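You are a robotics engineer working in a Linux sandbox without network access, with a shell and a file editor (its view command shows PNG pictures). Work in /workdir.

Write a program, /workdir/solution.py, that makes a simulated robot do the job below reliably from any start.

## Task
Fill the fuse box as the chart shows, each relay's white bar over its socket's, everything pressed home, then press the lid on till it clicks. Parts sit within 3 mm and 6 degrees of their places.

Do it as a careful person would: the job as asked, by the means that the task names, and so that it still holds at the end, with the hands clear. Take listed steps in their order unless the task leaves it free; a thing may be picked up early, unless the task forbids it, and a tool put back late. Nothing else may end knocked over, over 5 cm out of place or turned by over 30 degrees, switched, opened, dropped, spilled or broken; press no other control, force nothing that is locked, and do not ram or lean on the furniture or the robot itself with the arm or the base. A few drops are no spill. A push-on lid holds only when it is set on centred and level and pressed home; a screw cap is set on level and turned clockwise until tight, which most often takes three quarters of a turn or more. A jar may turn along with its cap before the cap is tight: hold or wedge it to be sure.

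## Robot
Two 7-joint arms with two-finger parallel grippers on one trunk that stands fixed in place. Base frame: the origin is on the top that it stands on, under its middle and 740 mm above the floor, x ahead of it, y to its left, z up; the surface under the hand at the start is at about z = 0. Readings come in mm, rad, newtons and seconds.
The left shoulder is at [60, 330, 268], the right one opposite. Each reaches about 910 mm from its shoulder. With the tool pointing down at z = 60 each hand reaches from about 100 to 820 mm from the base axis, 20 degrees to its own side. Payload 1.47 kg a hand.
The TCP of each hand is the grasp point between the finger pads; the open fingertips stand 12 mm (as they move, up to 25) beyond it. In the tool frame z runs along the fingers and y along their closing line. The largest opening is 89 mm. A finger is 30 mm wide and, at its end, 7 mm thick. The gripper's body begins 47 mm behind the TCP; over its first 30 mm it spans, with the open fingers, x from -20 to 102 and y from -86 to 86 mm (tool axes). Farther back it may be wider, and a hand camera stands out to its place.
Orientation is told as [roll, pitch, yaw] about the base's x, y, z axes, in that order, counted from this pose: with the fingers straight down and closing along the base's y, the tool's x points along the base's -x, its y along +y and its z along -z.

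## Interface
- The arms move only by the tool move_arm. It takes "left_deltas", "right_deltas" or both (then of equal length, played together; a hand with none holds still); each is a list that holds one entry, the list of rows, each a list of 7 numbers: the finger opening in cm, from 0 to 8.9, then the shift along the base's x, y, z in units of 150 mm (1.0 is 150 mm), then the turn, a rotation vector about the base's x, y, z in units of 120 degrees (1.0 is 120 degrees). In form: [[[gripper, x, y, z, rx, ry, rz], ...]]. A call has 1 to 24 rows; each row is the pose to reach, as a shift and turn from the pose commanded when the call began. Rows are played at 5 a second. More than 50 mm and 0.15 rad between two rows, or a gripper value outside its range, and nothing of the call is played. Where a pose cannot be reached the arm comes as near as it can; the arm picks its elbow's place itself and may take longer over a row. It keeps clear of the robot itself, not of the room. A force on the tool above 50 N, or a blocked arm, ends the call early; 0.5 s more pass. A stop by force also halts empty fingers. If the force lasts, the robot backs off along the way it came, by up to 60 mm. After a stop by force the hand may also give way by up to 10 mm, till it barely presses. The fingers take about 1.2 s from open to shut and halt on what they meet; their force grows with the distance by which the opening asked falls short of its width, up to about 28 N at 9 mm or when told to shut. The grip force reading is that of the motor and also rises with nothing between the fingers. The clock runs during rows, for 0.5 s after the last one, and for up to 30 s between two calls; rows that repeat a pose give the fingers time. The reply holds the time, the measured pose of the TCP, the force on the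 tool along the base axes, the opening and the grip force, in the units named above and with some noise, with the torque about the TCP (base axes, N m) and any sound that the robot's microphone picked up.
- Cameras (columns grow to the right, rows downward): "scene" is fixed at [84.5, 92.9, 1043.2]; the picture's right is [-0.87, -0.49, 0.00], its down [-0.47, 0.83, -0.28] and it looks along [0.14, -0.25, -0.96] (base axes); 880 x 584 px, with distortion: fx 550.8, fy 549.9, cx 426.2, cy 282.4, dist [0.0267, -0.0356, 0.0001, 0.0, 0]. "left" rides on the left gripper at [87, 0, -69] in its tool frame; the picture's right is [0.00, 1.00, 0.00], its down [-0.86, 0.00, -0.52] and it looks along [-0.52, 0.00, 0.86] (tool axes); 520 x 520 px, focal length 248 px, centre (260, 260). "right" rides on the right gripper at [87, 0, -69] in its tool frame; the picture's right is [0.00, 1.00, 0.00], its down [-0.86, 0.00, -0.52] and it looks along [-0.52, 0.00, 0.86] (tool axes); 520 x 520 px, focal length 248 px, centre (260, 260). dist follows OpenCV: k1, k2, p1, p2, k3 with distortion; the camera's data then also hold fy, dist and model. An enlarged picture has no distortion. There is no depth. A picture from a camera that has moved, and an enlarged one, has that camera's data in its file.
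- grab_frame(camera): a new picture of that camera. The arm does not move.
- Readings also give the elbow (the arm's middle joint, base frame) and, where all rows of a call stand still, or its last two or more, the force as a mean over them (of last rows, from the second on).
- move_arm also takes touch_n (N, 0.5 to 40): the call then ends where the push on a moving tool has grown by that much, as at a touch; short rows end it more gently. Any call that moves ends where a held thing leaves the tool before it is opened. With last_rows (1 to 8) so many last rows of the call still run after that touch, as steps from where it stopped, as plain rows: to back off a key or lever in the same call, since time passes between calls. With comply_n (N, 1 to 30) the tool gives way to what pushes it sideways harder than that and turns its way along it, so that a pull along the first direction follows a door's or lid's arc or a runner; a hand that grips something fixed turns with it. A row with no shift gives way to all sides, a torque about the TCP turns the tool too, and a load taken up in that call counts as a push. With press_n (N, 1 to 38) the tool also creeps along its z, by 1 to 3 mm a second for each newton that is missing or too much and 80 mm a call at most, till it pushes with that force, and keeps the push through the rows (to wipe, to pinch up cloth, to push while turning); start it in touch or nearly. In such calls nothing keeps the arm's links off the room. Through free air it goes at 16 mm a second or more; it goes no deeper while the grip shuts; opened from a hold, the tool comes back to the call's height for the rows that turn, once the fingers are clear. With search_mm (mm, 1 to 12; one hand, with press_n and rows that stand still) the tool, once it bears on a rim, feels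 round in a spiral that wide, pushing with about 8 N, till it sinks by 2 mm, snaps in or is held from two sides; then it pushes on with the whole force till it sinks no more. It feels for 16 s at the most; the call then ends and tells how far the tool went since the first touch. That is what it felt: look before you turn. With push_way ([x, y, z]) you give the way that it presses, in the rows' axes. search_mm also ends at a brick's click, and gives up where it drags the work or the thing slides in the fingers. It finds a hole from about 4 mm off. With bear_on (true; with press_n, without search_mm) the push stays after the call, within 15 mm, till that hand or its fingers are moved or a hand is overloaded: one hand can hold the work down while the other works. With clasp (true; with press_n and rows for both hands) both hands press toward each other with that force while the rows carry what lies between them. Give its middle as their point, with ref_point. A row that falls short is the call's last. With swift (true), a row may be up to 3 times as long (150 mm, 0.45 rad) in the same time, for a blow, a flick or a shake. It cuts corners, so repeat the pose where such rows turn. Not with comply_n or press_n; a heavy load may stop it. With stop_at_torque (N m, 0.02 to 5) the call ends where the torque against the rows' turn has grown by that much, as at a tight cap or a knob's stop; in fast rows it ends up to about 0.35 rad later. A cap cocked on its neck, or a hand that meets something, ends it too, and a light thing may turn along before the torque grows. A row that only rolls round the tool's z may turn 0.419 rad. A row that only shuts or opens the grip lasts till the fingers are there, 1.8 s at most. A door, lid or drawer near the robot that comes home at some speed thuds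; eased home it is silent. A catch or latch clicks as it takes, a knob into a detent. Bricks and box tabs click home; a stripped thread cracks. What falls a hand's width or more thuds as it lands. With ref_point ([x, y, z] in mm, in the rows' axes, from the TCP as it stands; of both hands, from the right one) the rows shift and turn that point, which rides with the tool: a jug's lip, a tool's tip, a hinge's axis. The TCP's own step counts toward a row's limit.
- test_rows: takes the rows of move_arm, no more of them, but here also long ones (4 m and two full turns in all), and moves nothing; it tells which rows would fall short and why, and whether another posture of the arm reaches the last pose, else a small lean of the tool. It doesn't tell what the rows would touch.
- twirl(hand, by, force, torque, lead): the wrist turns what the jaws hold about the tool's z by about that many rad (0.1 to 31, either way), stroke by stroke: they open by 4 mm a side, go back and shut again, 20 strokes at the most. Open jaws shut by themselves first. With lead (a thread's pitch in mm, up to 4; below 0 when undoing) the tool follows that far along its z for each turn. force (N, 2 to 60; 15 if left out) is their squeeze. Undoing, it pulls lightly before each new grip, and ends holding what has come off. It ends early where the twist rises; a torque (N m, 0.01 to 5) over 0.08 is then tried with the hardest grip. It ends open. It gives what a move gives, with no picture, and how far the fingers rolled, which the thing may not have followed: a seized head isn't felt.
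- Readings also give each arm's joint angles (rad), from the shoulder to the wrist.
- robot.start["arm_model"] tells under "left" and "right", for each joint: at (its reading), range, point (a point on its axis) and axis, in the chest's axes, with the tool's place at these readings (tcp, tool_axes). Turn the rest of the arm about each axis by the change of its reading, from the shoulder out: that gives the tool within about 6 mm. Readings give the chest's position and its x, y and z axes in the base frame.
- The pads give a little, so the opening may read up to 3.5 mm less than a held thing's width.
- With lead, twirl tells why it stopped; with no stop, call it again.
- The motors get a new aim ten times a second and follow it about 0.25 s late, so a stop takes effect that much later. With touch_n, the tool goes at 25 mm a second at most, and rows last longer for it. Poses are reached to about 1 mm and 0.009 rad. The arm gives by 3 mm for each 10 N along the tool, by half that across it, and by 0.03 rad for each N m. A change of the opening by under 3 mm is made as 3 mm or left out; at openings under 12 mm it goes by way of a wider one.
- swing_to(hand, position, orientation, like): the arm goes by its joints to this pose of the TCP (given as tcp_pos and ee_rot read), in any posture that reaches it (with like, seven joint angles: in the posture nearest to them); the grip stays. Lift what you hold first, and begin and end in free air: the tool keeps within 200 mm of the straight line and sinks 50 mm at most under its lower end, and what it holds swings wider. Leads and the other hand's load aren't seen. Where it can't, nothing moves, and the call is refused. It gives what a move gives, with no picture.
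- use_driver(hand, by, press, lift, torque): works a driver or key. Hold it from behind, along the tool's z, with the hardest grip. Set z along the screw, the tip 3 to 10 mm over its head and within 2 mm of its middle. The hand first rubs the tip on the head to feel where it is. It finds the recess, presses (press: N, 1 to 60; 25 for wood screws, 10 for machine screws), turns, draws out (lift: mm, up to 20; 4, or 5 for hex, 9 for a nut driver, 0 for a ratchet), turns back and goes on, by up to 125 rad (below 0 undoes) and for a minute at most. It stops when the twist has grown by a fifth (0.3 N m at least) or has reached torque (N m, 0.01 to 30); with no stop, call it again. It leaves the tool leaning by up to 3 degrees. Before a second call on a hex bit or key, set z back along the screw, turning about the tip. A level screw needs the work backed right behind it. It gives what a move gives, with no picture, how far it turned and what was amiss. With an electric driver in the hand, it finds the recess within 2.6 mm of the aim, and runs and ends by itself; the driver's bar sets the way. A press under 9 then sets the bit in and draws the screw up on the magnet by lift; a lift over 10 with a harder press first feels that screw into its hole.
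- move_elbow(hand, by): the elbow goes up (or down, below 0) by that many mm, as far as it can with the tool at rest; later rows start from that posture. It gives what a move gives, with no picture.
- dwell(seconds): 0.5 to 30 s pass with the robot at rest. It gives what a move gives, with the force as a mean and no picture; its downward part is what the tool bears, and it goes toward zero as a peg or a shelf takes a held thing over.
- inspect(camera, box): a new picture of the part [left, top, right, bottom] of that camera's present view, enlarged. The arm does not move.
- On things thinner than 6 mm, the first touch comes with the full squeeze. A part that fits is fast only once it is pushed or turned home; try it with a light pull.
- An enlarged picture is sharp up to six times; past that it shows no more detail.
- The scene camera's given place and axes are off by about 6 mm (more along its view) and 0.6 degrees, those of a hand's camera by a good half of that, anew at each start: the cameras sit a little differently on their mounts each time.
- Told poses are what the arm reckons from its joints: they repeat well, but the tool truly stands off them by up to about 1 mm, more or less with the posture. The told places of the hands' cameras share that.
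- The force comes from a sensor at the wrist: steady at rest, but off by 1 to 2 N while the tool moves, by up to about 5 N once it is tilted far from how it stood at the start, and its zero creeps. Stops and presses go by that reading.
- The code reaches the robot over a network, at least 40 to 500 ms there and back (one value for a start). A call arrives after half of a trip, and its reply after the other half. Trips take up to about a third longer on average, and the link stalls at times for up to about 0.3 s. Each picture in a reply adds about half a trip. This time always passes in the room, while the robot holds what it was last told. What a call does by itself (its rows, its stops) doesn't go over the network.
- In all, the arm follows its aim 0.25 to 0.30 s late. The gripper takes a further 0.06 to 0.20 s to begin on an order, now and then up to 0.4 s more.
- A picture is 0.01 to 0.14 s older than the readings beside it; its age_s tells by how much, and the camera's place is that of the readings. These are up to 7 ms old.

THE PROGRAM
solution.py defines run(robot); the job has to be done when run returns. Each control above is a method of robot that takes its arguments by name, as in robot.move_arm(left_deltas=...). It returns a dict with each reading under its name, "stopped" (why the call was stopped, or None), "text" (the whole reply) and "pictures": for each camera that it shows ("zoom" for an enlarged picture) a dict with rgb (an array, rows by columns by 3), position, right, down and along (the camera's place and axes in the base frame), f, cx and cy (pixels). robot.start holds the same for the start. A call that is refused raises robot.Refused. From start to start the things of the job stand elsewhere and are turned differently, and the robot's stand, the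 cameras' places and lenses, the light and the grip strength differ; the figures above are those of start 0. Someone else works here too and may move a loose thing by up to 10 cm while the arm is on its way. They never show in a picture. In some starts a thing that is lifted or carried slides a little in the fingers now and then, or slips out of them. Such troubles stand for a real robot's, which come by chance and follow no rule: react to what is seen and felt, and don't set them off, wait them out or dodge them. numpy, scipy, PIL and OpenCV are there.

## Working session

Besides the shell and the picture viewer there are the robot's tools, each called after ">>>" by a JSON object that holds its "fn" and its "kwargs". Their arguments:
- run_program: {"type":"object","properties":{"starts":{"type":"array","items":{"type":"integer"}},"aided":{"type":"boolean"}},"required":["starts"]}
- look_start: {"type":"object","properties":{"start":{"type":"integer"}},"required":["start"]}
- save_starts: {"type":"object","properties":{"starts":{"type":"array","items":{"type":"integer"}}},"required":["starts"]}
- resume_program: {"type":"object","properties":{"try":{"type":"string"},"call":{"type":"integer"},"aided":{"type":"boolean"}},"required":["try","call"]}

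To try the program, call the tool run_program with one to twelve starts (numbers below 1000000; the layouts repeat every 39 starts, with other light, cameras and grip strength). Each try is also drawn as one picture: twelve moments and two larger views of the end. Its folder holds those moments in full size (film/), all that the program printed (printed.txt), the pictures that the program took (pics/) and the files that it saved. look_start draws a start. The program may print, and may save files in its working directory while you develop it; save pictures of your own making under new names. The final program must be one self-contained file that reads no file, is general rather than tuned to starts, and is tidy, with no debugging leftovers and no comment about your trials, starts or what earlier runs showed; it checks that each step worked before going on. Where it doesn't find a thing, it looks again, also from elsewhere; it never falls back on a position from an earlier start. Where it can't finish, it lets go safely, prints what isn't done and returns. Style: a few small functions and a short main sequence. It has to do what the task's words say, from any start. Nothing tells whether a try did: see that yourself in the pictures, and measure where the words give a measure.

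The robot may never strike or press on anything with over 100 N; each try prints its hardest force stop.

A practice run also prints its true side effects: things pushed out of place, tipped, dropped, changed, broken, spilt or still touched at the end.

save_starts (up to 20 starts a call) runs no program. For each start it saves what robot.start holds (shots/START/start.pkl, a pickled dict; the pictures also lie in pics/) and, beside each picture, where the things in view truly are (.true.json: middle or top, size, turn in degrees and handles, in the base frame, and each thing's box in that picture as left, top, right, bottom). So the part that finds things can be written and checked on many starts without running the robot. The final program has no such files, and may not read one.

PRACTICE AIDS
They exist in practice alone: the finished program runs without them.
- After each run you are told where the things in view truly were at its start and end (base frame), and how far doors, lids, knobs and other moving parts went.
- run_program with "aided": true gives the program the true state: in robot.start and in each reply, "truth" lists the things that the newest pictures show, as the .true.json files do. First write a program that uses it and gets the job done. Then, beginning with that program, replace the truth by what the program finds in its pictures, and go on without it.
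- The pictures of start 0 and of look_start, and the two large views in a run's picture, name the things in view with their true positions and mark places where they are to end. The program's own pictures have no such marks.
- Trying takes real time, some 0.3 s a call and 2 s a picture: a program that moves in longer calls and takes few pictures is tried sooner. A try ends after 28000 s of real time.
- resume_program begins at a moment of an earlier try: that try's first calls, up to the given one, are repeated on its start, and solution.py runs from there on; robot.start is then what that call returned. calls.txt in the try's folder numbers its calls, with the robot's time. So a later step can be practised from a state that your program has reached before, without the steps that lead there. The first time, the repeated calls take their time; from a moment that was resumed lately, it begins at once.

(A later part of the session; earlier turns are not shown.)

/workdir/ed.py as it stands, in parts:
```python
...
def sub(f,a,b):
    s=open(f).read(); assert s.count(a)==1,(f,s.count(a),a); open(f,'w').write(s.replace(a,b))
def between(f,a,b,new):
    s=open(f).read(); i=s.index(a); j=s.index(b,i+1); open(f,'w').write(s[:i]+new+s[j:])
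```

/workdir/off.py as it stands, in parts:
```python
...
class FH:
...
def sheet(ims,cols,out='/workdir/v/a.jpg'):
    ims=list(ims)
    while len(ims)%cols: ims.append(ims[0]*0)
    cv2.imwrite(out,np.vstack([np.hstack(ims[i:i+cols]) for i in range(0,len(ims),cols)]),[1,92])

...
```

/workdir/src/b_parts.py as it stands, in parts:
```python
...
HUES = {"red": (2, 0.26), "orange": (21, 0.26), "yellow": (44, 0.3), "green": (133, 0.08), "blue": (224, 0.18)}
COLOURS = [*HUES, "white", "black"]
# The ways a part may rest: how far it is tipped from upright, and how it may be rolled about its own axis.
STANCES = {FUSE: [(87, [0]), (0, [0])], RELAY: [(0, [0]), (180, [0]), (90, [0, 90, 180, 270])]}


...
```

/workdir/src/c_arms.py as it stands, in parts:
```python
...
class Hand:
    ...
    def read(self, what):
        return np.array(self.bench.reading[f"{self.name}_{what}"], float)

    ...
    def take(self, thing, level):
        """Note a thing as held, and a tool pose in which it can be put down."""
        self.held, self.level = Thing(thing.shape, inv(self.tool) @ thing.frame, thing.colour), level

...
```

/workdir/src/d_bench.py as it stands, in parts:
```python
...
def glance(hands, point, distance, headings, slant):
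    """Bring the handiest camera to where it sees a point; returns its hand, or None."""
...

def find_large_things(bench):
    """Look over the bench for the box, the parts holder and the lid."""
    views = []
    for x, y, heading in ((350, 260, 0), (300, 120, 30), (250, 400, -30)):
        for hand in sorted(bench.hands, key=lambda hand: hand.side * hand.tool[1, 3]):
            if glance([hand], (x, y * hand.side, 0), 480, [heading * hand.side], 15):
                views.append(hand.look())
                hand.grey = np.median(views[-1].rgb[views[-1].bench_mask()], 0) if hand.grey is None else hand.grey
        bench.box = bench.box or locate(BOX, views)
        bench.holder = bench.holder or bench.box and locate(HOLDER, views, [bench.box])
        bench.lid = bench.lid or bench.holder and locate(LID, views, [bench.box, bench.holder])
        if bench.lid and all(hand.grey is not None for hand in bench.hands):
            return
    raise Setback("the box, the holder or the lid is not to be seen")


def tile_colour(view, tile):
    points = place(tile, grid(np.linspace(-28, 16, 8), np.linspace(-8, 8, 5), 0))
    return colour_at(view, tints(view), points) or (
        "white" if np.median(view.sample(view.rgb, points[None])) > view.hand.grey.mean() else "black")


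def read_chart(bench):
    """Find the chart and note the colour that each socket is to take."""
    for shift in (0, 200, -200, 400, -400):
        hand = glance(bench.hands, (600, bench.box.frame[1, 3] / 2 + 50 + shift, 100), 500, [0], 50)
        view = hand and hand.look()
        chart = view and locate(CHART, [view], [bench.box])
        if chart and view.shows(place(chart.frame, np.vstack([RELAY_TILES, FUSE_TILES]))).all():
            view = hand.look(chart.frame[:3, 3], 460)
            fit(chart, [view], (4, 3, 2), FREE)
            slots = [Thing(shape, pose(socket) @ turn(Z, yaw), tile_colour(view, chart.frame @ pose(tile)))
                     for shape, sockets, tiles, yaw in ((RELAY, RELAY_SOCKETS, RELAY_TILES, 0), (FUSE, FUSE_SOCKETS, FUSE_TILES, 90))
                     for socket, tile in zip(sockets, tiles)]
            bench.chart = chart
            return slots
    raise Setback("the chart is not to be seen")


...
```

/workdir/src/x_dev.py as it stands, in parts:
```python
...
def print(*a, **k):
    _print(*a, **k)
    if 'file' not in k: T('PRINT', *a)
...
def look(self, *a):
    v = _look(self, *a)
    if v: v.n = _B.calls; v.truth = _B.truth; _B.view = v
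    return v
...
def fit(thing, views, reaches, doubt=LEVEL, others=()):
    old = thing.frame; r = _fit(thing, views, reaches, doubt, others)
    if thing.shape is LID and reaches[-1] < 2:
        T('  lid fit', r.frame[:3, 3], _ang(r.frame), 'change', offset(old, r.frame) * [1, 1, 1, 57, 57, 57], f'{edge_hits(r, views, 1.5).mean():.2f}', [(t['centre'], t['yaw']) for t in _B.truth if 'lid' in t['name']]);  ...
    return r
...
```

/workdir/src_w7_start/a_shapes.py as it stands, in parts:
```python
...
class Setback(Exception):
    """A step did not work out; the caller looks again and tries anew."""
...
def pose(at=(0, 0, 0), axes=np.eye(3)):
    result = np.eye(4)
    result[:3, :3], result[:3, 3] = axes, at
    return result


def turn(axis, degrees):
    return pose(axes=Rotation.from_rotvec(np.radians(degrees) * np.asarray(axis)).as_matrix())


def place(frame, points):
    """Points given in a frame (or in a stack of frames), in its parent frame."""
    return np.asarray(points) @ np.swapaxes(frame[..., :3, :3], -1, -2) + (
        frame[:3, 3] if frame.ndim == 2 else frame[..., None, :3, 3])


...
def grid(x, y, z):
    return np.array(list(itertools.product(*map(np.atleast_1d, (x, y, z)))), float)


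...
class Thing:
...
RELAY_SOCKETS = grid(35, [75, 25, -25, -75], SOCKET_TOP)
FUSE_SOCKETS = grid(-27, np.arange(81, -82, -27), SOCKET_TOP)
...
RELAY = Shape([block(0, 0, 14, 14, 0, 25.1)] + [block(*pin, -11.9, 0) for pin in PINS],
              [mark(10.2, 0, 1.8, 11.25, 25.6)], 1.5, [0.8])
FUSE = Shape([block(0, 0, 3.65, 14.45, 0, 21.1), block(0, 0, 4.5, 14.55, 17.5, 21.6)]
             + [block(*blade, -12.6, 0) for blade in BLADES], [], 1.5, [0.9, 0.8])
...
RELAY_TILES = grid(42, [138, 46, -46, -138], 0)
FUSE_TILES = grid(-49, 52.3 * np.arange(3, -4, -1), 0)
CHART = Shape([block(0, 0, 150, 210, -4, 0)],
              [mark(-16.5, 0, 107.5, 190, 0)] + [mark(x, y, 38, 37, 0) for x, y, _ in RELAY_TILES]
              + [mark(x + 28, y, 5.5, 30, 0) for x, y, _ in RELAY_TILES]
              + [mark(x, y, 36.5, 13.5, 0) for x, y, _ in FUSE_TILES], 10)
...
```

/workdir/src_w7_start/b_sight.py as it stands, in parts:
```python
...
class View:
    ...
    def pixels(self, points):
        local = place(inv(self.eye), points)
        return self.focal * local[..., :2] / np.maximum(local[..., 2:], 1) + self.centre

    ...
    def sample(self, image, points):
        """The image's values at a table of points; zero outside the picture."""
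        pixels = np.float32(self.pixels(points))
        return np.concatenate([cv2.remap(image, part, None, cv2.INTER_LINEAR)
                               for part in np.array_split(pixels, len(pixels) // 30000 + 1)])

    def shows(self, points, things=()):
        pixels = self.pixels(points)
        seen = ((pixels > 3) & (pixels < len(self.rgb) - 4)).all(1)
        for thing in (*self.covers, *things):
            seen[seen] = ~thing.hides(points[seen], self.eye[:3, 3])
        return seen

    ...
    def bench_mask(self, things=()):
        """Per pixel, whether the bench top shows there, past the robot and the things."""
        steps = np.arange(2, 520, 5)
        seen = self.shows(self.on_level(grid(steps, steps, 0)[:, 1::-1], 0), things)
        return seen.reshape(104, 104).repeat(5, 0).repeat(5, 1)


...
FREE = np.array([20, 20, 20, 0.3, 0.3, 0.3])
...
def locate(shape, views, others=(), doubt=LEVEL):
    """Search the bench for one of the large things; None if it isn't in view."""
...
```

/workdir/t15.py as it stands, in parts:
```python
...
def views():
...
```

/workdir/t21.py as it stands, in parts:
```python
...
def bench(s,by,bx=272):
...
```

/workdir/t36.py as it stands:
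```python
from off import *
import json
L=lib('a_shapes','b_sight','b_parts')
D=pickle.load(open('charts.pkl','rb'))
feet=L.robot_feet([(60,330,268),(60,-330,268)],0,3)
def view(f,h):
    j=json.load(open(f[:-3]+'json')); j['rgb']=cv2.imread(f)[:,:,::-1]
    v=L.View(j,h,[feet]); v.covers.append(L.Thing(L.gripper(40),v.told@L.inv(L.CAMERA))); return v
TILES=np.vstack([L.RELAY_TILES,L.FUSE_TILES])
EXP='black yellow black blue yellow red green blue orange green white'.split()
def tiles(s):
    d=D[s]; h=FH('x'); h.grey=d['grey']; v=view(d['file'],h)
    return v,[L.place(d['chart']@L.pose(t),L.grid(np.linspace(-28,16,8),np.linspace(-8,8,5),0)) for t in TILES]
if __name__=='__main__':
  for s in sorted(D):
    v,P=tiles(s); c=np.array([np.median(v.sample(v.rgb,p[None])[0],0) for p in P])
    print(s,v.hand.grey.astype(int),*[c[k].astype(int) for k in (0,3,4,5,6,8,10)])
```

View /workdir/v/a.jpg

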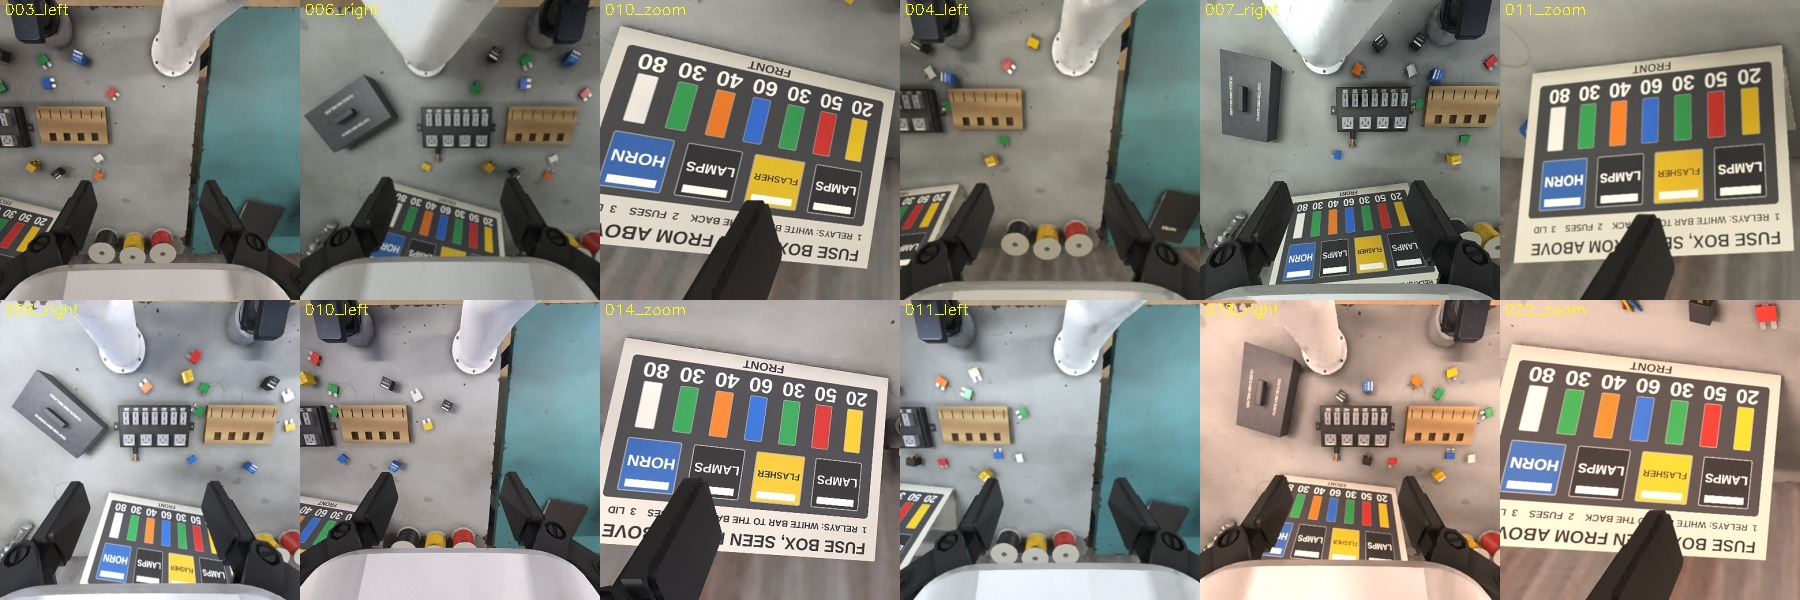

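```bash
cd /workdir; cat > t37.py <<'E'
from t36 import *
for s in sorted(D):
    R=D[s]['file'].rsplit('/',1)[0]; P=[p for p in sorted(glob.glob(R+'/*.png')) if '/000_' not in p]; row=[]
    for side in ('left','right'):
        v=view([p for p in P if side in p][0],FH(side)); m=v.bench_mask(); a=np.median(v.rgb[m],0)
        g=L.grid(np.arange(100,500,10),np.arange(-330,331,10),0); g=g[v.shows(g)]; b=np.median(v.sample(v.rgb,g[None])[0],0)
        row+=[a.astype(int),b.astype(int),round(float(np.ptp(np.log(a/b))),2)]
    if max(row[2],row[5])>0.03: print(s,*row)
E
python3 t37.py; grep -n "grey" src/*.py
```

```text
0 [125 126 109] [151 135 113] 0.15 [129 113  96] [131 113  94] 0.04
1 [109 124 120] [133 125 118] 0.21 [108 107 102] [104 101  95] 0.04
2 [136 135 120] [154 148 134] 0.03 [166 156 143] [162 152 133] 0.04
3 [163 156 141] [182 171 155] 0.02 [137 133 119] [137 131 113] 0.05
4 [115 125 114] [131 124 111] 0.16 [120 121 113] [116 117 108] 0.01
6 [182 188 184] [219 210 205] 0.08 [144 137 129] [146 136 128] 0.02
7 [129 130 119] [153 141 123] 0.13 [131 120 107] [134 122 106] 0.03
8 [137 134 120] [163 157 144] 0.02 [152 155 133] [162 156 142] 0.06
9 [115 125 115] [142 131 120] 0.17 [119 111 104] [118 108  99] 0.04
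17 [198 190 173] [227 220 205] 0.03 [145 143 130] [147 139 131] 0.04
20 [127 135 123] [156 144 129] 0.16 [150 135 115] [150 133 112] 0.03
25 [129 125 112] [156 143 126] 0.07 [149 136 122] [147 133 115] 0.04
26 [129 135 131] [161 153 147] 0.11 [130 123 112] [130 122 111] 0.01
29 [144 147 141] [165 161 156] 0.04 [140 136 129] [133 127 117] 0.05
31 [151 150 142] [158 157 147] 0.01 [136 144 132] [143 143 136] 0.06
32 [105 118 121] [133 133 134] 0.13 [135 132 131] [137 133 132] 0.01
37 [125 129 118] [153 144 131] 0.09 [127 122 109] [126 120 106] 0.02
40 [132 126 115] [162 151 138] 0.02 [144 135 120] [144 133 115] 0.04
46 [144 150 135] [172 165 147] 0.09 [144 139 125] [143 135 120] 0.03
51 [111 128 126] [143 139 135] 0.18 [143 139 134] [144 138 130] 0.04
52 [120 145 152] [147 154 158] 0.17 [123 124 125] [123 122 119] 0.05
53 [122 134 131] [151 150 146] 0.11 [140 136 133] [136 132 126] 0.03
55 [135 150 151] [162 154 152] 0.18 [164 163 166] [164 162 161] 0.03
56 [148 140 135] [161 151 145] 0.01 [143 139 126] [145 134 126] 0.05
57 [148 136 116] [172 157 139] 0.04 [144 132 117] [135 122 104] 0.05
60 [124 123 116] [144 143 143] 0.06 [133 132 131] [127 126 123] 0.02
61 [140 142 134] [172 157 146] 0.11 [184 170 157] [189 172 156] 0.03
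62 [147 158 150] [180 167 156] 0.16 [163 145 131] [160 139 122] 0.05
63 [122 121 110] [148 141 134] 0.05 [148 149 145] [135 133 130] 0.02
66 [150 159 145] [181 173 157] 0.11 [152 138 122] [156 140 121] 0.03
67 [130 122 106] [143 138 126] 0.08 [117 130 110] [126 123 115] 0.13
69 [134 137 132] [156 153 145] 0.06 [130 127 122] [125 121 114] 0.03
72 [124 117 101] [137 130 119] 0.07 [139 139 121] [134 128 115] 0.05
73 [125 132 115] [170 159 138] 0.13 [134 134 127] [127 128 118] 0.03
74 [118 125 118] [136 137 130] 0.05 [143 136 126] [139 130 115] 0.06
77 [136 133 121] [153 140 126] 0.08 [139 131 119] [144 132 117] 0.05
80 [141 139 131] [158 148 138] 0.07 [148 136 123] [149 136 119] 0.04
81 [152 152 146] [165 159 151] 0.04 [146 139 135] [139 132 122] 0.05
84 [124 134 127] [149 139 130] 0.17 [145 136 128] [146 135 125] 0.03
85 [141 143 135] [166 153 140] 0.12 [154 149 141] [155 144 129] 0.09
91 [149 134 120] [195 168 150] 0.05 [155 142 133] [154 139 128] 0.03
100 [115 120 113] [141 141 133] 0.04 [124 120 111] [112 109  98] 0.02
105 [120 128 126] [147 138 134] 0.14 [124 113 106] [127 115 105] 0.03
112 [110 125 117] [151 139 127] 0.23 [137 133 126] [137 131 121] 0.04
119 [139 129 117] [162 150 137] 0.01 [174 162 152] [167 155 140] 0.04
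123 [126 141 135] [152 151 143] 0.13 [134 128 120] [132 125 116] 0.02
124 [128 126 119] [150 142 135] 0.04 [148 135 121] [148 133 116] 0.05
130 [115 113 100] [143 130 115] 0.07 [132 119 106] [132 118 104] 0.02
139 [141 161 162] [170 172 172] 0.12 [184 154 135] [183 153 131] 0.02
144 [163 165 160] [198 182 176] 0.1 [132 134 134] [136 136 133] 0.04
151 [110 123 112] [150 141 126] 0.2 [143 125 107] [144 124 103] 0.05
163 [141 153 151] [161 167 166] 0.05 [159 162 162] [156 158 154] 0.03
178 [119 127 119] [145 132 121] 0.18 [148 140 129] [147 137 122] 0.05
183 [144 136 124] [170 152 140] 0.05 [128 121 114] [131 122 113] 0.03
src/b_parts.py:18:    grey = view.hand.grey
src/b_parts.py:19:    hue, saturation, value = cv2.split(cv2.cvtColor(np.float32(view.rgb / grey * grey.mean()), cv2.COLOR_RGB2HSV))
src/c_arms.py:84:        self.side, self.mount, self.grey = np.sign(self.arm.pivots[0, 1]), np.eye(4), None
src/d_bench.py:105:                hand.grey = np.median(views[-1].rgb[views[-1].bench_mask()], 0) if hand.grey is None else hand.grey
src/d_bench.py:109:        if bench.lid and all(hand.grey is not None for hand in bench.hands):
src/d_bench.py:117:        "white" if np.median(view.sample(view.rgb, points[None])) > view.hand.grey.mean() else "black")
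src/x_dev.py:50:    _pickle.dump(dict(rgb=np.uint8(v.rgb), told=v.told, focal=v.focal, centre=v.centre, mount=v.hand.mount, grey=v.hand.grey, truth=v.truth,
src/x_probe3.py:14:        k=[k for k in ks if np.sign(k['tools'][0][1,3]-k['tools'][1][1,3])==h.side and 'held' in k and k['own']][0]; h.mount,h.grey=k['mount'],k['grey']
```

```bash
cd /workdir; cp -r src src_w8_start; cat t31.py; cat src/f_acts.py
```

```text
from off import *
import collections
L=lib('a_shapes','b_sight','b_parts')
S=collections.defaultdict(list)
for f in sorted(glob.glob('runs/03[012]_*/k*.pkl')+glob.glob('runs/029_*/k*.pkl')):
    try: k,v=kept(L,f)
    except Exception: continue
    if 'held' not in k: continue
    sh=L.FUSE if k['fuse'] else L.RELAY
    part=L.Thing(sh,k['tools'][0 if k['own'] else 1]@k['held'])
    t=min(k['truth'],key=lambda t:np.linalg.norm(t['centre']-L.middle(part)))
    if np.linalg.norm(t['centre']-L.middle(part))>12: continue
    pts=v.faces(part)[0]
    if not len(pts): print('no faces',f); continue
    lab=L.tints(v); x,y=np.int32(v.pixels(pts).clip(0,519)).T
    share=[np.mean(lab[y,x]==q) for q in range(7)]
    g=v.hand.grey; hsv=cv2.cvtColor(np.float32(v.rgb/g*g.mean()),cv2.COLOR_RGB2HSV)[y,x]
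    viv=(lab[y,x]>=0)&(lab[y,x]<5)
    S[tcol(t),k['fuse']].append([*share,np.median(hsv[:,2])/g.mean(),np.median(hsv[:,1]),np.percentile(hsv[viv,2],30)/g.mean() if viv.sum()>2 else np.nan,len(pts)])
print(L.COLOURS)
for key,a in sorted(S.items()):
    a=np.array(a); print(key,len(a)); print('  min',np.nanmin(a,0)); print('  med',np.nanmedian(a,0)); print('  max',np.nanmax(a,0))


# ----------------------------------------------------------- moving parts

def bar_turn(view, relay):
    """The quarter turn after which a relay's white bar lies where the picture shows it."""
    turns = [turn(Z, yaw) for yaw in (0, 90, 180, 270)]
    points = place(relay.frame @ np.array(turns), grid([9.6, 10.2, 10.8], np.linspace(-7, 7, 8), 25.6))
    return turns[np.argmax(np.median(view.sample(view.rgb, points).min(2), 1))]


def look_again(bench, plan):
    """From just above a grasp, find its part anew."""
    old = plan.part
    part = examine(bench, plan.hand, middle(old), old.colour, [old.shape])
    if part is None:
        bench.distrust(old)
        raise Setback(f"{title(old)} is no longer where it was seen")
    bench.loose[bench.loose.index(old)] = part
    return part


def approach(bench, parts):
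    """Bring a hand over one of the parts; returns a plan that a close look bears out."""
    plan = best_plan(bench, parts)
    for loyalty in (5, 10, 20):
        hand, (high, near, _) = plan.hand, way_down(plan.tool)
        bench.last_place = middle(plan.part)
        with bench.trying(plan.kind, plan.tool):
            hand.go(*whole_way(plan))
            hand.asked = plan.opening
            hand.glide((near, 25))
            part = look_again(bench, plan)
        old, plan = plan, best_plan(bench, [part], plan, loyalty)
        if plan.hand is hand and is_near(old.tool, plan.tool):
            return plan
        hand.glide((high, 30))
    raise Setback(f"{title(plan.part)} looks different each time")


def reach(plan, short=0):
    """Set the fingers and go down to a part, or to so many mm short of it."""
    hand = plan.hand
    hand.asked = plan.opening
    hand.glide((backed(plan.tool, 45), 20))
    if not hand.can_glide(*plan.path):
        raise Setback(f"the {hand.name} arm can't get down to {title(plan.part)}")
    hand.glide((raised(plan.tool, short), 6), touch_n=6)


def drag(bench, plan):
    """Slide a fuse under the fingertips: slowly, so that it neither chatters nor is left behind."""
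    hand, slide = plan.hand, plan.path[-1] @ inv(plan.tool)
    reach(plan, 5)
    hand.glide((raised(plan.tool, -3), 1.2), touch_n=3)
    if not hand.is_at(plan.tool, 6):
        raise Setback(f"the fingertips did not get to {title(plan.part)}")
    hand.press(5)
    hand.glide((slide @ hand.tool, 1.5), press_n=5, push_way=[0, 0, -1], touch_n=15)
    plan.part.frame = pose(offset(plan.tool, hand.tool)[:3] * (1, 1, 0)) @ plan.part.frame
    high, near, _ = way_down(hand.tool)
    hand.glide((near, 15))
    look_again(bench, plan)
    hand.glide((high, 30))


def lift(hand):
    """Lift the held part. If it sticks in the holder, draw it out with a slow and steady pull."""
    start = hand.tool
    hand.glide((backed(start, 20), 10), touch_n=10)
    for _ in range(40):
        if np.linalg.norm(offset(start, hand.tool)[:3]) > 16:
            return hand.glide((backed(hand.tool, 45), 15), (way_down(start)[0], 30))
        hand.press(-26)
    stuck = hand.held
    hand.let_go(42)
    raise Setback(f"{title(stuck)} is stuck")


def pick(bench, plan):
    hand, part, width = plan.hand, plan.part, 0
    reach(plan)
    if hand.is_at(plan.tool, 4.5 if plan.kind == "shift" else 2.5):
        width = hand.pinch(plan.width) if plan.width > 33 else hand.grip(0)
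    bench.loose.remove(part)
    if not (min(24, plan.width - 2) < width < plan.width + 2 if plan.kind == "shift" else abs(width - plan.width) < 2.5):
        hand.grip(plan.opening)
        if part.merit < 100:
            bench.distrust(part)
        raise Setback(f"the fingers got no proper hold of {title(part)}")
    hand.take(part, hand.tool)
    lift(hand)


def free_place(bench, hand, opening):
    """The tool pose that lays the held part on a free spot of the bench."""
    spots, tools = grid(np.arange(120, 480, 20), np.arange(-300, 301, 20), 10), []
    for spot, yaw in itertools.product(spots[np.argsort(bench.crowding(spots))[:9:4]], range(0, 360, 45)):
        tool = turn(Z, yaw) @ hand.level
        points = place(tool @ hand.held.frame, hand.held.shape.points)
        tools.append(off_bench(pose(np.r_[spot[:2] - points.mean(0)[:2], -points[:, 2].min()]) @ tool))
    rooms = np.array([clearance(tool, (opening, opening), bench.obstacles()) for tool in tools])
    costs = hand.postures([way_down(tool) for tool in tools])[0] + [bench.doubts("lay", tool) for tool in tools]
    return tools[np.argmin(costs + 3 * np.maximum(8 - rooms, 0))]


def set_down(bench, hand):
    opening = min(89, round(hand.opening + 14))
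    high, near, tool = way_down(free_place(bench, hand, opening))
    with bench.trying("lay", tool):
        hand.go(high, near, tool)
        hand.glide((backed(tool, 25), 25))
        hand.glide((raised(tool, -0.5), 6), touch_n=3)
    bench.loose.append(hand.load)
    hand.let_go(opening)
    hand.glide((near, 15), (high, 30))


def find_in_hand(hand, view):
    """Correct a held part's pose and colour by a picture; it may have slid or turned between the pads."""
    held, tool, centre, blank = hand.held, hand.tool, pose(hand.held.shape.centre), 0 * view.rgb[..., 0]
    ray = unit((tool @ held.frame)[:3, 3] - view.eye[:3, 3])
    frames = [moved(tool @ held.frame @ centre, np.r_[slide * ray, np.radians(angle) * tool[:3, 1]]) @ inv(centre)
              for angle in range(-25, 26, 5) for slide in (-6, -3, 0, 3, 6)]
    leads = [Thing(held.shape, tool @ held.frame)] + match(held.shape, frames, view, 9, cell=0.5)[:5]
    leads = [judged(fit(lead, [view], (1.5, 1, 0.7, 0.5), FREE / 5), view, blank, (), 0.4) for lead in leads]
    part = blend(leads)
    if part.clarity < 0.45:
        raise Setback(f"{title(held)} does not show clearly in the {hand.name} hand")
    if held.shape is RELAY:
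        part.frame = part.frame @ bar_turn(view, part)
    held.frame = inv(tool) @ part.frame
    held.colour = colour_at(view, tints(view), view.faces(part)[0]) or held.colour


def meeting(bench, giver):
    """Tool poses in which one hand offers its part and the other takes it by the head."""
    taker, held, options = giver.other, giver.held, []
    lean = np.degrees(np.arccos(np.clip(-held.frame[2, 2], -1, 1))) / 2
    for spot, heading, yaw, side in itertools.product(((380, 0, 180), (310, 0, 200)), (0, 25, -25), (90, -90), sides(held.shape)):
        offer = turn(Z, heading) @ turn(X, -giver.side * lean) @ turn(Z, yaw) @ DOWN
        offer = pose(spot - (offer @ held.frame)[:3, 3]) @ offer
        take = offer @ held.frame @ grasp(-Z, side, HEAD_GRIP * Z)
        if (take[1, 2] * giver.side > 0.3 and abs(take[:3, 1] @ offer[:3, 1]) > 0.7
                and np.linalg.norm((take @ CAMERA - offer @ CAMERA)[:3, 3]) > 110):
            options.append((offer, take, abs(heading) / 15 + (380 - spot[0]) / 70))
    offers, takes, costs = zip(*options)
    costs = costs + giver.postures([[offer] for offer in offers])[0] + taker.postures(
        [[backed(take, 120), take] for take in takes])[0]
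    return options[np.argmin(costs)][:2]


def nearest(tools, tool):
    return min(tools, key=lambda other: np.linalg.norm(offset(tool, other)[3:]))


def hand_over(bench, giver):
    """Pass a part to the other hand, which takes it by the head."""
    taker, (offer, take) = giver.other, meeting(bench, giver)
    giver.go(offer)
    taker.go(backed(take, 120), take, alone=True)
    taker.asked = 42
    taker.glide((backed(take, STAND_OFF), 25))
    find_in_hand(giver, taker.look(middle(giver.load), 75))
    for depth in np.arange(HEAD_GRIP - 2, 17, 0.5):
        take = nearest(head_grasps(giver.load, depth), take)
        if clearance(take, (29, 29), [Thing(gripper(29), giver.tool)]) > 2.4:
            break
    taker.glide((backed(take, 25), 20))
    taker.glide((take, 8), touch_n=8)
    if abs(taker.grip(0) - giver.opening) > 2.5:
        raise Setback(f"the {taker.name} hand did not get hold of {title(giver.held)}")
    taker.take(giver.load, DOWN)
    giver.let_go(44)
    giver.glide((backed(giver.tool, 40), 15), (backed(giver.tool, 120), 30))
    return taker


def box_as_seen(bench, hand, point):
    """The correction that takes the box's known place to where a hand's camera sees it just now."""
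    view = hand.look(point, 210)
    others = bench.seated + ([hand.load] if hand.held else [])
    box = fit(Thing(BOX, bench.box.frame), [view], (3, 2, 1.2, 0.8), np.array([3, 3, 2, 0.004, 0.004, 0.02]), others)
    return box.frame @ inv(bench.box.frame)


def line_up(bench, hand):
    """Bring the held part over a socket for it; returns the socket and the tool pose that seats the part."""
    for _ in range(2):
        options = seats(bench, hand.held)
        if not options:
            break
        slot, tool = options[np.argmin(hand.postures([way_down(tool) for _, tool in options])[0])]
        seat, (high, near, _) = tool @ hand.held.frame, way_down(tool)
        if np.linalg.norm(offset(hand.tool, near)[:2]) > 20 or hand.tool[2, 3] > near[2, 3] + 5:
            hand.go(high, near, tool)
        hand.glide((raised(tool, 45), 25))
        find_in_hand(hand, hand.look(place(hand.load.frame, 4 * Z), 60))
        exact = box_as_seen(bench, hand, seat[:3, 3] + 20 * Z) @ seat @ inv(hand.held.frame)
        if (hand.held.colour == slot.colour and np.linalg.norm(offset(tool, exact)[3:]) < 0.45
                and clearance(exact, (37, 29), [bench.box, *bench.seated]) > 1):
            return slot, exact
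        hand.glide((raised(high, 10), 30))
    raise Setback(f"{title(hand.held)} can't be lined up with a socket")


def push_in(bench, hand, tool):
    """Press the held thing onto its seat below, feeling for the way in if it lands on a rim."""
    bench.clicked = False
    hand.press(12)
    if hand.tool[2, 3] - tool[2, 3] > 7.5:
        hand.press(20, search_mm=4.5)
    if not bench.clicked and hand.tool[2, 3] - tool[2, 3] > 7.5:
        raise Setback(f"{title(hand.held)} did not go onto its seat")
    if not bench.clicked:
        hand.press(30 if hand.held.shape is LID else 23)


def press_home(bench, hand, slot):
    """Press on the part in a socket with shut fingers, and feel whether it is all the way in."""
    home = nearest(head_grasps(slot, slot.shape.high[:, 2].max()), hand.tool)
    hand.grip(0)
    for force in (28, 36):
        hand.glide((raised(home, 12), 15))
        hand.glide((raised(home, -4), 3), touch_n=5)
        if hand.tool[2, 3] < home[2, 3] - 2.5:
            break
        hand.press(force)
        if bench.clicked or hand.tool[2, 3] < home[2, 3] + 1.2:
            return hand.glide((raised(home, 30), 15))
    raise Setback(f"{title(slot)} is not home in its socket")


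def plug_in(bench, hand):
    """Set the held part into its socket and press it home."""
    slot, tool = line_up(bench, hand)
    hand.glide((raised(tool, 28), 10), (raised(tool, 14), 5))
    push_in(bench, hand, tool)
    bench.last_place = middle(slot)
    hand.let_go(round(hand.opening + 9))
    hand.glide((raised(tool, 45), 15))
    if not bench.clicked:
        press_home(bench, hand, slot)
    bench.empty.remove(slot)
    bench.seated.append(slot)
    hand.glide((way_down(tool)[0], 30))


def place_next(bench, shape):
    """Take one part of a shape a step nearer to its socket."""
    survey(bench, shape)
    wanted = [slot.colour for slot in bench.empty if slot.shape is shape]
    parts = [part for part in bench.loose if part.shape is shape and part.colour in wanted]
    if not parts:
        raise Setback("a part is not to be found")
    plan = approach(bench, parts)
    with bench.trying(plan.kind, plan.tool):
        (drag if plan.kind == "drag" else pick)(bench, plan)
    if plan.kind == "shift":
        set_down(bench, plan.hand)
    elif plan.kind != "drag":
        plug_in(bench, hand_over(bench, plan.hand) if plan.kind == "pass" else plan.hand)


# ---------------------------------------------------------------- the lid

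def find_lid(bench):
    """Look for the lid where it was last, on the bench or else on top of something; then farther afield."""
    spot = bench.lid.frame[:3, 3] if bench.last_place is None else bench.last_place
    for distance, headings in ((340, range(0, 360, 45)), (480, [0, 45, -45]), (480, [90, -90])):
        hand = glance(bench.hands, (*spot[:2], 50), distance, headings, 20)
        views = [hand.look()] if hand else []
        lids = [lid for lid in (locate(LID, views), locate(LID, views, doubt=FREE)) if lid]
        hits = [edge_hits(lid, views, 2).mean() for lid in lids]
        if max(hits, default=0) > 0.55:
            bench.lid, bench.last_place = lids[int(hits[-1] > hits[0] + 0.1)], None
            return
    raise Setback("the lid is not to be seen")


def lid_way(start, end):
    """The tool's poses from one place of the lid to another, over the relays and well before the robot."""
    up, over = (raised(tool, max(185 - tool[2, 3], 65)) for tool in (start, end))
    out, back = (pose((np.clip(tool[0, 3], 290, 310) - tool[0, 3]) * X) @ tool for tool in (up, over))
    return [up, start, up, out, moved(out, offset(out, back) / 2), back, over, end]


def plan_lid(bench):
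    """The hand that is to take the lid, its grasp on the handle and the lid's seat on the box."""
    options = []
    for side, lean, yaw in itertools.product((X, -X), (0, 15, -15, 28, -28), (0, 180)):
        grip = pose((LID_TOP + 2 + 15 * np.sin(np.radians(abs(lean)))) * Z) @ turn(X, lean) @ grasp(-Z, side, 0 * Z)
        seat = bench.box.frame @ pose(LID_SEAT * Z) @ turn(Z, yaw)
        if np.linalg.norm(offset(bench.lid.frame, seat)[3:]) < 2.2:
            options.append((grip, seat, abs(lean) / 4 + bench.doubts("lid", bench.lid.frame @ grip)))
    ways = [lid_way(bench.lid.frame @ grip, seat @ grip) for grip, seat, _ in options]
    costs = np.array([hand.postures(ways)[0] for hand in bench.hands]) + [cost for _, _, cost in options]
    side, best = np.unravel_index(costs.argmin(), costs.shape)
    return bench.hands[side], *options[best][:2]


def take_lid(bench, hand, grip, seat):
    way = lid_way(bench.lid.frame @ grip, seat @ grip)
    hand.go(*way)
    hand.asked = 40
    hand.glide((raised(way[1], 60), 25))
    views = [hand.look()]
    lid = fit(Thing(LID, bench.lid.frame), views, (12, 8, 5, 3, 2, 1.2), FREE)
    tool = lid.frame @ grip
    if edge_hits(lid, views, 2).mean() < 0.6 or not hand.can_glide(*lid_way(tool, seat @ grip)[1:]):
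        raise Setback("the lid can't be taken where it was seen")
    hand.glide((raised(tool, 35), 20))
    hand.glide((tool, 8), touch_n=6)
    if not hand.is_at(tool, 3) or abs(hand.grip(0) - 16) > 3:
        raise Setback("the fingers missed the lid's handle")
    hand.take(lid, hand.tool)


def carry_lid(hand, tool):
    hand.glide(*((stop, 25) for stop in lid_way(hand.tool, tool)[2:-1]), (raised(tool, 58), 15))


def put_lid_back(hand):
    carry_lid(hand, hand.level)
    hand.glide((raised(hand.level, -3), 5), touch_n=4)
    hand.let_go(40)
    hand.glide((raised(hand.tool, 80), 20))


def close_lid(bench):
    """Take the lid by its handle, set it on the box and press till it clicks."""
    find_lid(bench)
    hand, grip, seat = plan_lid(bench)
    hand.go(raised(seat @ grip, 100))
    seat = box_as_seen(bench, hand, place(bench.box.frame, 40 * Z)) @ seat
    with bench.trying("lid", bench.lid.frame @ grip):
        take_lid(bench, hand, grip, seat)
    carry_lid(hand, seat @ grip)
    hand.take(fit(hand.load, [hand.look()], (12, 8, 5, 3, 2, 1.2), FREE), hand.level)
    tool = seat @ inv(hand.held.frame)
    hand.glide((raised(tool, 56), 10), (raised(tool, 25), 10))
    hand.glide((raised(tool, 2), 3), touch_n=6)
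    push_in(bench, hand, tool)
    if not bench.clicked:
        hand.press(38)
    if not bench.clicked:
        raise Setback("the lid did not click")
    bench.lid = Thing(LID, seat)
    hand.let_go(40)
    hand.glide((raised(tool, 80), 20))


# ----------------------------------------------------------- the whole job

def recover(bench):
    """Bring both hands up and empty, wherever a setback left them."""
    for hand in sorted(bench.hands, key=lambda hand: hand.held is not None):
        if hand.held and hand.held.shape is LID:
            put_lid_back(hand)
        if not hand.held and hand.opening > hand.asked + 2:
            hand.grip(hand.opening + 12)
        if hand.tool[2, 3] < TRAVEL_HEIGHT - 10 or hand.other.held:
            high, near, _ = way_down(hand.tool)
            hand.glide((near, 15), (high, 30))
        if hand.held:
            set_down(bench, hand)


def persist(bench, step, *arguments, tries=9):
    """Run a step, anew after each setback; tells whether it worked."""
    for _ in range(tries):
        try:
            recover(bench)
            step(bench, *arguments)
            return True
        except (Setback, ValueError, IndexError) as setback:  # the last two: nothing usable in a picture or plan
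            print("Setback:", setback)
    return False


def fill_sockets(bench, shape):
    for _ in range(25):
        if not any(slot.shape is shape for slot in bench.empty) or not persist(bench, place_next, shape):
            break


def unload(bench):
    """The last resort: lower whatever is still held till it touches, and let go of it."""
    for hand in bench.hands:
        with contextlib.suppress(Setback):
            if hand.held:
                hand.glide((raised(hand.tool, 20 - hand.tool[2, 3]), 5), touch_n=3)
                hand.let_go(hand.opening + 14)


def clear_hands(bench):
    for hand in bench.hands:
        hand.retire()


def run(robot):
    cv2.setNumThreads(1)
    bench = Bench(robot)
    left_over = ["everything"]
    if persist(bench, get_bearings):
        fill_sockets(bench, RELAY)
        fill_sockets(bench, FUSE)
        left_over, bench.last_place = [title(slot) for slot in bench.empty], None
        if left_over or not persist(bench, close_lid):
            left_over.append("the lid")
    if not persist(bench, clear_hands):
        unload(bench)
        left_over += [] if persist(bench, clear_hands) else ["clearing the hands"]
    print("Not done: " + ", ".join(left_over) if left_over else "The box is filled and closed.")
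```

```bash
cd /workdir; python3 - <<'E'
from ed import *
sub(P,'''    grey = view.hand.grey
    hue, saturation, value = cv2.split(cv2.cvtColor(np.float32(view.rgb / grey * grey.mean()), cv2.COLOR_RGB2HSV))
''','''    overexposed = view.rgb.max(2, keepdims=True) > 248
    balanced = np.where(overexposed, view.rgb, view.rgb / view.hand.grey * view.hand.grey.mean())
    hue, saturation, value = cv2.split(cv2.cvtColor(np.float32(balanced), cv2.COLOR_RGB2HSV))
''')
sub(P,'''COLOURS = [*HUES, "white", "black"]
''','''COLOURS = [*HUES, "white", "black"]
# How the colours are printed on the chart.
INKS = np.array([(200, 57, 50), (232, 124, 47), (225, 185, 40), (60, 150, 80), (68, 108, 172), (238, 232, 220), (57, 55, 53)])
''')
sub(D,'''def find_large_things(bench):''','''def median_colour(view, points):
    return np.median(view.sample(view.rgb, points[None, view.shows(points)])[0], 0)


def find_large_things(bench):''')
sub(D,'''                hand.grey = np.median(views[-1].rgb[views[-1].bench_mask()], 0) if hand.grey is None else hand.grey
''','''                if hand.grey is None:
                    hand.grey = median_colour(views[-1], grid(np.arange(100, 500, 10), np.arange(-330, 331, 10), 0))
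''')
between(D,'def tile_colour(view, tile):','def read_chart','''def tile_colours(view, tiles):
    """The colours that best explain the chart's tiles, in whatever light and with the highlights cut off."""
    points = grid(np.linspace(-28, 16, 8), np.linspace(-8, 8, 5), 0)
    seen = np.array([np.median(view.sample(view.rgb, place(tile, points)[None])[0], 0) for tile in tiles])
    lights = np.exp(grid(*[np.linspace(-0.6, 0.6, 21)] * 3))
    expected = np.minimum(lights[:, None] * INKS, 255)
    misses = np.linalg.norm(np.log((expected[:, None] + 20) / (seen[:, None] + 20)), axis=-1)
    misses = misses[misses.min(2).sum(1).argmin()]
    return [COLOURS[k] for k in misses.argmin(1)], misses


''')
E
cat ed.py; sed -n '/^def median_colour/,/^def calibrate_hand/p' src/d_bench.py
cat > t39.py <<'E'
from t36 import *
exec(open('src/d_bench.py').read(),L.__dict__)
W=[]
for s in sorted(D):
    v,P=tiles(s); c,m=L.tile_colours(v,[D[s]['chart']@L.pose(t) for t in TILES]); m=np.sort(m,1)
    W.append((s,c==EXP,m[:,0].max(),(m[:,1]-m[:,0]).min()))
    for g in ((1.2,1.1,1),(1.3,1.3,1.3),(.7,.7,.8)):
        v,P=tiles(s); v.rgb=np.float32(np.minimum(v.rgb*g,255)); c,m=L.tile_colours(v,[D[s]['chart']@L.pose(t) for t in TILES]); m=np.sort(m,1)
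        W.append((s+.5,c==EXP,m[:,0].max(),(m[:,1]-m[:,0]).min()))
W=np.array(W); 
for w in (W[W[:,0]%1==0],W[W[:,0]%1>0]): print(w[:,1].mean(), np.sort(w[:,2])[-5:], np.sort(w[:,3])[:5], w[w[:,1]==0])
E
python3 t39.py
```

```text
A,B,P,C,D,E,F='src/a_shapes.py src/b_sight.py src/b_parts.py src/c_arms.py src/d_bench.py src/e_plan.py src/f_acts.py'.split()
def sub(f,a,b):
    s=open(f).read(); assert s.count(a)==1,(f,s.count(a),a); open(f,'w').write(s.replace(a,b))
def between(f,a,b,new):
    s=open(f).read(); i=s.index(a); j=s.index(b,i+1); open(f,'w').write(s[:i]+new+s[j:])
def median_colour(view, points):
    return np.median(view.sample(view.rgb, points[None, view.shows(points)])[0], 0)


def find_large_things(bench):
    """Look over the bench for the box, the parts holder and the lid."""
    views = []
    for x, y, heading in ((350, 260, 0), (300, 120, 30), (250, 400, -30)):
        for hand in sorted(bench.hands, key=lambda hand: hand.side * hand.tool[1, 3]):
            if glance([hand], (x, y * hand.side, 0), 480, [heading * hand.side], 15):
                views.append(hand.look())
                if hand.grey is None:
                    hand.grey = median_colour(views[-1], grid(np.arange(100, 500, 10), np.arange(-330, 331, 10), 0))
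        bench.box = bench.box or locate(BOX, views)
        bench.holder = bench.holder or bench.box and locate(HOLDER, views, [bench.box])
        bench.lid = bench.lid or bench.holder and locate(LID, views, [bench.box, bench.holder])
        if bench.lid and all(hand.grey is not None for hand in bench.hands):
            return
    raise Setback("the box, the holder or the lid is not to be seen")


def tile_colours(view, tiles):
    """The colours that best explain the chart's tiles, in whatever light and with the highlights cut off."""
    points = grid(np.linspace(-28, 16, 8), np.linspace(-8, 8, 5), 0)
    seen = np.array([np.median(view.sample(view.rgb, place(tile, points)[None])[0], 0) for tile in tiles])
    lights = np.exp(grid(*[np.linspace(-0.6, 0.6, 21)] * 3))
    expected = np.minimum(lights[:, None] * INKS, 255)
    misses = np.linalg.norm(np.log((expected[:, None] + 20) / (seen[:, None] + 20)), axis=-1)
    misses = misses[misses.min(2).sum(1).argmin()]
    return [COLOURS[k] for k in misses.argmin(1)], misses


def read_chart(bench):
    """Find the chart and note the colour that each socket is to take."""
    for shift in (0, 200, -200, 400, -400):
        hand = glance(bench.hands, (600, bench.box.frame[1, 3] / 2 + 50 + shift, 100), 500, [0], 50)
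        view = hand and hand.look()
        chart = view and locate(CHART, [view], [bench.box])
        if chart and view.shows(place(chart.frame, np.vstack([RELAY_TILES, FUSE_TILES]))).all():
            view = hand.look(chart.frame[:3, 3], 460)
            fit(chart, [view], (4, 3, 2), FREE)
            slots = [Thing(shape, pose(socket) @ turn(Z, yaw), tile_colour(view, chart.frame @ pose(tile)))
                     for shape, sockets, tiles, yaw in ((RELAY, RELAY_SOCKETS, RELAY_TILES, 0), (FUSE, FUSE_SOCKETS, FUSE_TILES, 90))
                     for socket, tile in zip(sockets, tiles)]
            bench.chart = chart
            return slots
    raise Setback("the chart is not to be seen")


def calibrate_hand(bench, hand):
1.0 [0.2  0.23 0.23 0.24 0.28] [0.09 0.14 0.14 0.14 0.15] []
1.0 [0.26 0.27 0.27 0.27 0.31] [0.04 0.06 0.07 0.09 0.09] []
```

```bash
cd /workdir; python3 - <<'E'
from ed import *
between(D,'def tile_colours(view, tiles):','def calibrate_hand','''def tile_colours(view, tiles):
    """The colours that best explain the chart's tiles, in whatever light and with the highlights cut off."""
    seen = np.array([median_colour(view, tile) for tile in tiles])
    lights = np.exp(grid(*[np.linspace(-0.6, 0.6, 21)] * 3))
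    ratios = np.log((np.minimum(lights[:, None, None] * INKS, 255) + 20) / (seen[:, None] + 20))
    misses = np.linalg.norm(ratios - 0.6 * ratios.mean(-1, keepdims=True), axis=-1)
    misses = misses[misses.min(2).sum(1).argmin()]
    return [COLOURS[k] for k in misses.argmin(1)], misses


def read_chart(bench):
    """Find the chart and note the colour that each socket is to take."""
    tiles = np.vstack([RELAY_TILES, FUSE_TILES])[:, None] + grid(np.arange(-28, 17, 4), np.arange(-8, 9, 4), 0)
    sockets = [(RELAY, pose(at)) for at in RELAY_SOCKETS] + [(FUSE, pose(at) @ turn(Z, 90)) for at in FUSE_SOCKETS]
    for shift in (0, 200, -200, 400, -400):
        hand = glance(bench.hands, (600, bench.box.frame[1, 3] / 2 + 50 + shift, 100), 500, [0], 50)
        chart = hand and locate(CHART, [hand.look()], [bench.box])
        view = chart and hand.look(chart.frame[:3, 3], 460)
        if view:
            bench.chart = fit(chart, [view], (4, 3, 2), FREE)
            points = place(chart.frame, tiles)
            if all(view.shows(tile).mean() > 0.5 for tile in points):
                return [Thing(*socket, colour) for socket, colour in zip(sockets, tile_colours(view, points))]
    raise Setback("the chart is not to be seen")


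''')
E
grep -n "^def place" -A6 src/a_shapes.py
cat > t39.py <<'E'
from t36 import *
exec(open('src/d_bench.py').read(),L.__dict__)
W=[]
tl = np.vstack([L.RELAY_TILES, L.FUSE_TILES])[:, None] + L.grid(np.arange(-28, 17, 4), np.arange(-8, 9, 4), 0)
for s in sorted(D):
    P=L.place(D[s]['chart'],tl)
    for g in ((1,1,1),(1.2,1.1,1),(1.3,1.3,1.3),(.7,.7,.8)):
        v,_=tiles(s); v.rgb=np.float32(np.minimum(v.rgb*g,255)); vis=min(v.shows(p).mean() for p in P)
        c,m=L.tile_colours(v,P); m=np.sort(m,1)
        W.append((s+.5*(g[0]!=1),c==EXP,m[:,0].max(),(m[:,1]-m[:,0]).min(),(m[:,1]-m[:,0]).argmin(),vis))
W=np.array(W); 
for w in (W[W[:,0]%1==0],W[W[:,0]%1>0]): print(w[:,1].mean(), np.sort(w[:,2])[-5:], w[np.argsort(w[:,3])[:4]], np.sort(w[:,5])[:5], w[w[:,1]==0])
E
python3 t39.py
```

```text
41:def place(frame, points):
42-    """Points given in a frame (or in a stack of frames), in its parent frame."""
43-    return np.asarray(points) @ np.swapaxes(frame[..., :3, :3], -1, -2) + (
44-        frame[:3, 3] if frame.ndim == 2 else frame[..., None, :3, 3])
45-
46-
47-def unit(vectors):Traceback (most recent call last):
  File "/workdir/t39.py", line 9, in <module>
    c,m=L.tile_colours(v,P); m=np.sort(m,1)
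        ~~~~~~~~~~~~~~^^^^^
  File "<string>", line 121, in tile_colours
  File "<string>", line 99, in median_colour
  File "/workdir/src/b_sight.py", line 41, in sample
    return np.concatenate([cv2.remap(image, part, None, cv2.INTER_LINEAR)
                           ~~~~~~~~~^^^^^^^^^^^^^^^^^^^^^^^^^^^^^^^^^^^^^
cv2.error: OpenCV(4.12.0) /io/opencv/modules/imgproc/src/imgwarp.cpp:1703: error: (-215:Assertion failed) !_map1.empty() in function 'remap'
```

```bash
cd /workdir; sed -i 's/        c,m=L.tile_colours(v,P); m=np.sort(m,1)/        if vis<.9 and g[0]==1: print(s,D[s]["file"],np.array([v.shows(p).mean() for p in P]), D[s]["chart"][:3,3],v.told[:3,3])\n        if vis==0: continue\n        c,m=L.tile_colours(v,P); m=np.sort(m,1)/' t39.py; python3 t39.py
```

```text
1 runs/012_start1/pics/010_zoom.png [0. 1. 1. 1. 1. 1. 1. 1. 1. 1. 1.] [ 601.62 -294.29  132.56] [217.6 -69.7 421.1]
3 runs/019_start3/pics/021_zoom.png [1.   0.87 1.   1.   1.   1.   1.   1.   1.   1.   1.  ] [ 587.83 -180.64  131.73] [217.4 -21.7 421.7]
6 runs/026_start6/pics/019_zoom.png [1.   0.43 1.   1.   1.   1.   1.   1.   1.   1.   1.  ] [ 616.06 -223.44  127.81] [217.6 -68.9 421.9]
20 runs/029_start20/pics/017_zoom.png [0.33 1.   1.   1.   1.   1.   1.   1.   1.   1.   1.  ] [ 570.44 -298.6   132.82] [216.6 -69.3 421.6]
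30 runs/029_start30/pics/017_zoom.png [1.   0.38 1.   1.   1.   1.   1.   1.   1.   1.   1.  ] [ 620.73 -179.09  133.46] [217.  -45.6 421.7]
31 runs/029_start31/pics/016_zoom.png [1.   0.78 1.   0.45 1.   1.   1.   1.   1.   1.   1.  ] [567.97 138.4  132.65] [216.7 106.2 420.8]
37 runs/029_start37/pics/019_zoom.png [0.05 1.   1.   1.   1.   1.   1.   1.   1.   1.   1.  ] [ 618.1  -312.92  133.79] [217.1 -67.4 422.1]
40 runs/030_start40/pics/017_zoom.png [0.03 1.   1.   1.   1.   1.   1.   1.   1.   1.   1.  ] [ 593.3  -288.5   132.89] [216.6 -68.5 421.4]
55 runs/030_start55/pics/014_zoom.png [1.   0.18 1.   1.   1.   1.   1.   1.   1.   1.   1.  ] [ 618.49 -206.55  128.76] [218.2 -72.2 421. ]
63 runs/031_start63/pics/016_zoom.png [0.13 1.   0.33 1.   1.   1.   1.   1.   1.   1.   1.  ] [601.76 -17.38 135.45] [218.   28.2 421.4]
69 runs/030_start69/pics/019_zoom.png [1.   0.55 1.   1.   1.   1.   1.   1.   1.   1.   1.  ] [ 619.12 -175.95  132.04] [217.2 -42.4 422. ]
77 runs/031_start77/pics/019_zoom.png [0.33 1.   1.   1.   1.   1.   1.   1.   1.   1.   1.  ] [ 611.96 -278.67  130.29] [217.4 -45.2 422.2]
81 runs/032_start81/pics/021_zoom.png [1.   0.82 1.   1.   1.   1.   1.   1.   1.   1.   1.  ] [ 598.46 -182.06  135.03] [217.1 -21.6 421.6]
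84 runs/032_start84/pics/019_zoom.png [1.   0.33 1.   1.   1.   1.   1.   1.   1.   1.   1.  ] [ 621.58 -223.94  130.03] [217.4 -68.3 421.8]
123 runs/035_start123/pics/019_zoom.png [1.   0.25 1.   1.   1.   1.   1.   1.   1.   1.   1.  ] [ 620.27 -225.91  135.28] [217.  -69.4 421.9]
1.0 [0.17 0.17 0.18 0.21 0.25] [[55.    1.    0.21  0.03  1.    0.18]
 [62.    1.    0.25  0.03  1.    0.98]
 [91.    1.    0.18  0.11  1.    1.  ]
 [46.    1.    0.14  0.12  1.    1.  ]] [0.03 0.05 0.13 0.18 0.25] []
1.0 [0.2  0.21 0.23 0.24 0.26] [[ 55.5    1.     0.21   0.01   1.     0.18]
 [ 62.5    1.     0.26   0.02   1.     0.98]
 [139.5    1.     0.14   0.04   1.     1.  ]
 [ 62.5    1.     0.24   0.05   1.     0.98]] [0.03 0.03 0.03 0.05 0.05] []
```

```bash
cd /workdir; cat > t40.py <<'E'
from t36 import *
exec(open('src/d_bench.py').read(),L.__dict__)
tl = np.vstack([L.RELAY_TILES, L.FUSE_TILES])[:, None] + L.grid(np.arange(-28, 17, 4), np.arange(-8, 9, 4), 0)
ims=[]
for s in (62,55,91,139):
    P=L.place(D[s]['chart'],tl); v,_=tiles(s); im=np.uint8(v.rgb[:,:,::-1]).copy()
    print(s,[L.median_colour(v,p).astype(int) for p in P[:5]])
    for x,y in v.pixels(P[1]): cv2.circle(im,(int(x),int(y)),1,(255,0,255),-1)
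    ims.append(im)
sheet(ims,4)
E
python3 t40.py
```

```text
62 [array([64, 57, 54]), array([243, 191,  61]), array([65, 58, 55]), array([ 75, 110, 172]), array([243, 193,  57])]
55 [array([66, 63, 64]), array([254, 207,  68]), array([67, 64, 65]), array([ 78, 122, 197]), array([254, 210,  64])]
91 [array([69, 63, 62]), array([254, 210,  63]), array([70, 65, 64]), array([ 81, 120, 194]), array([254, 210,  55])]
139 [array([82, 68, 62]), array([254, 223,  61]), array([84, 70, 64]), array([ 96, 130, 194]), array([254, 227,  57])]
```

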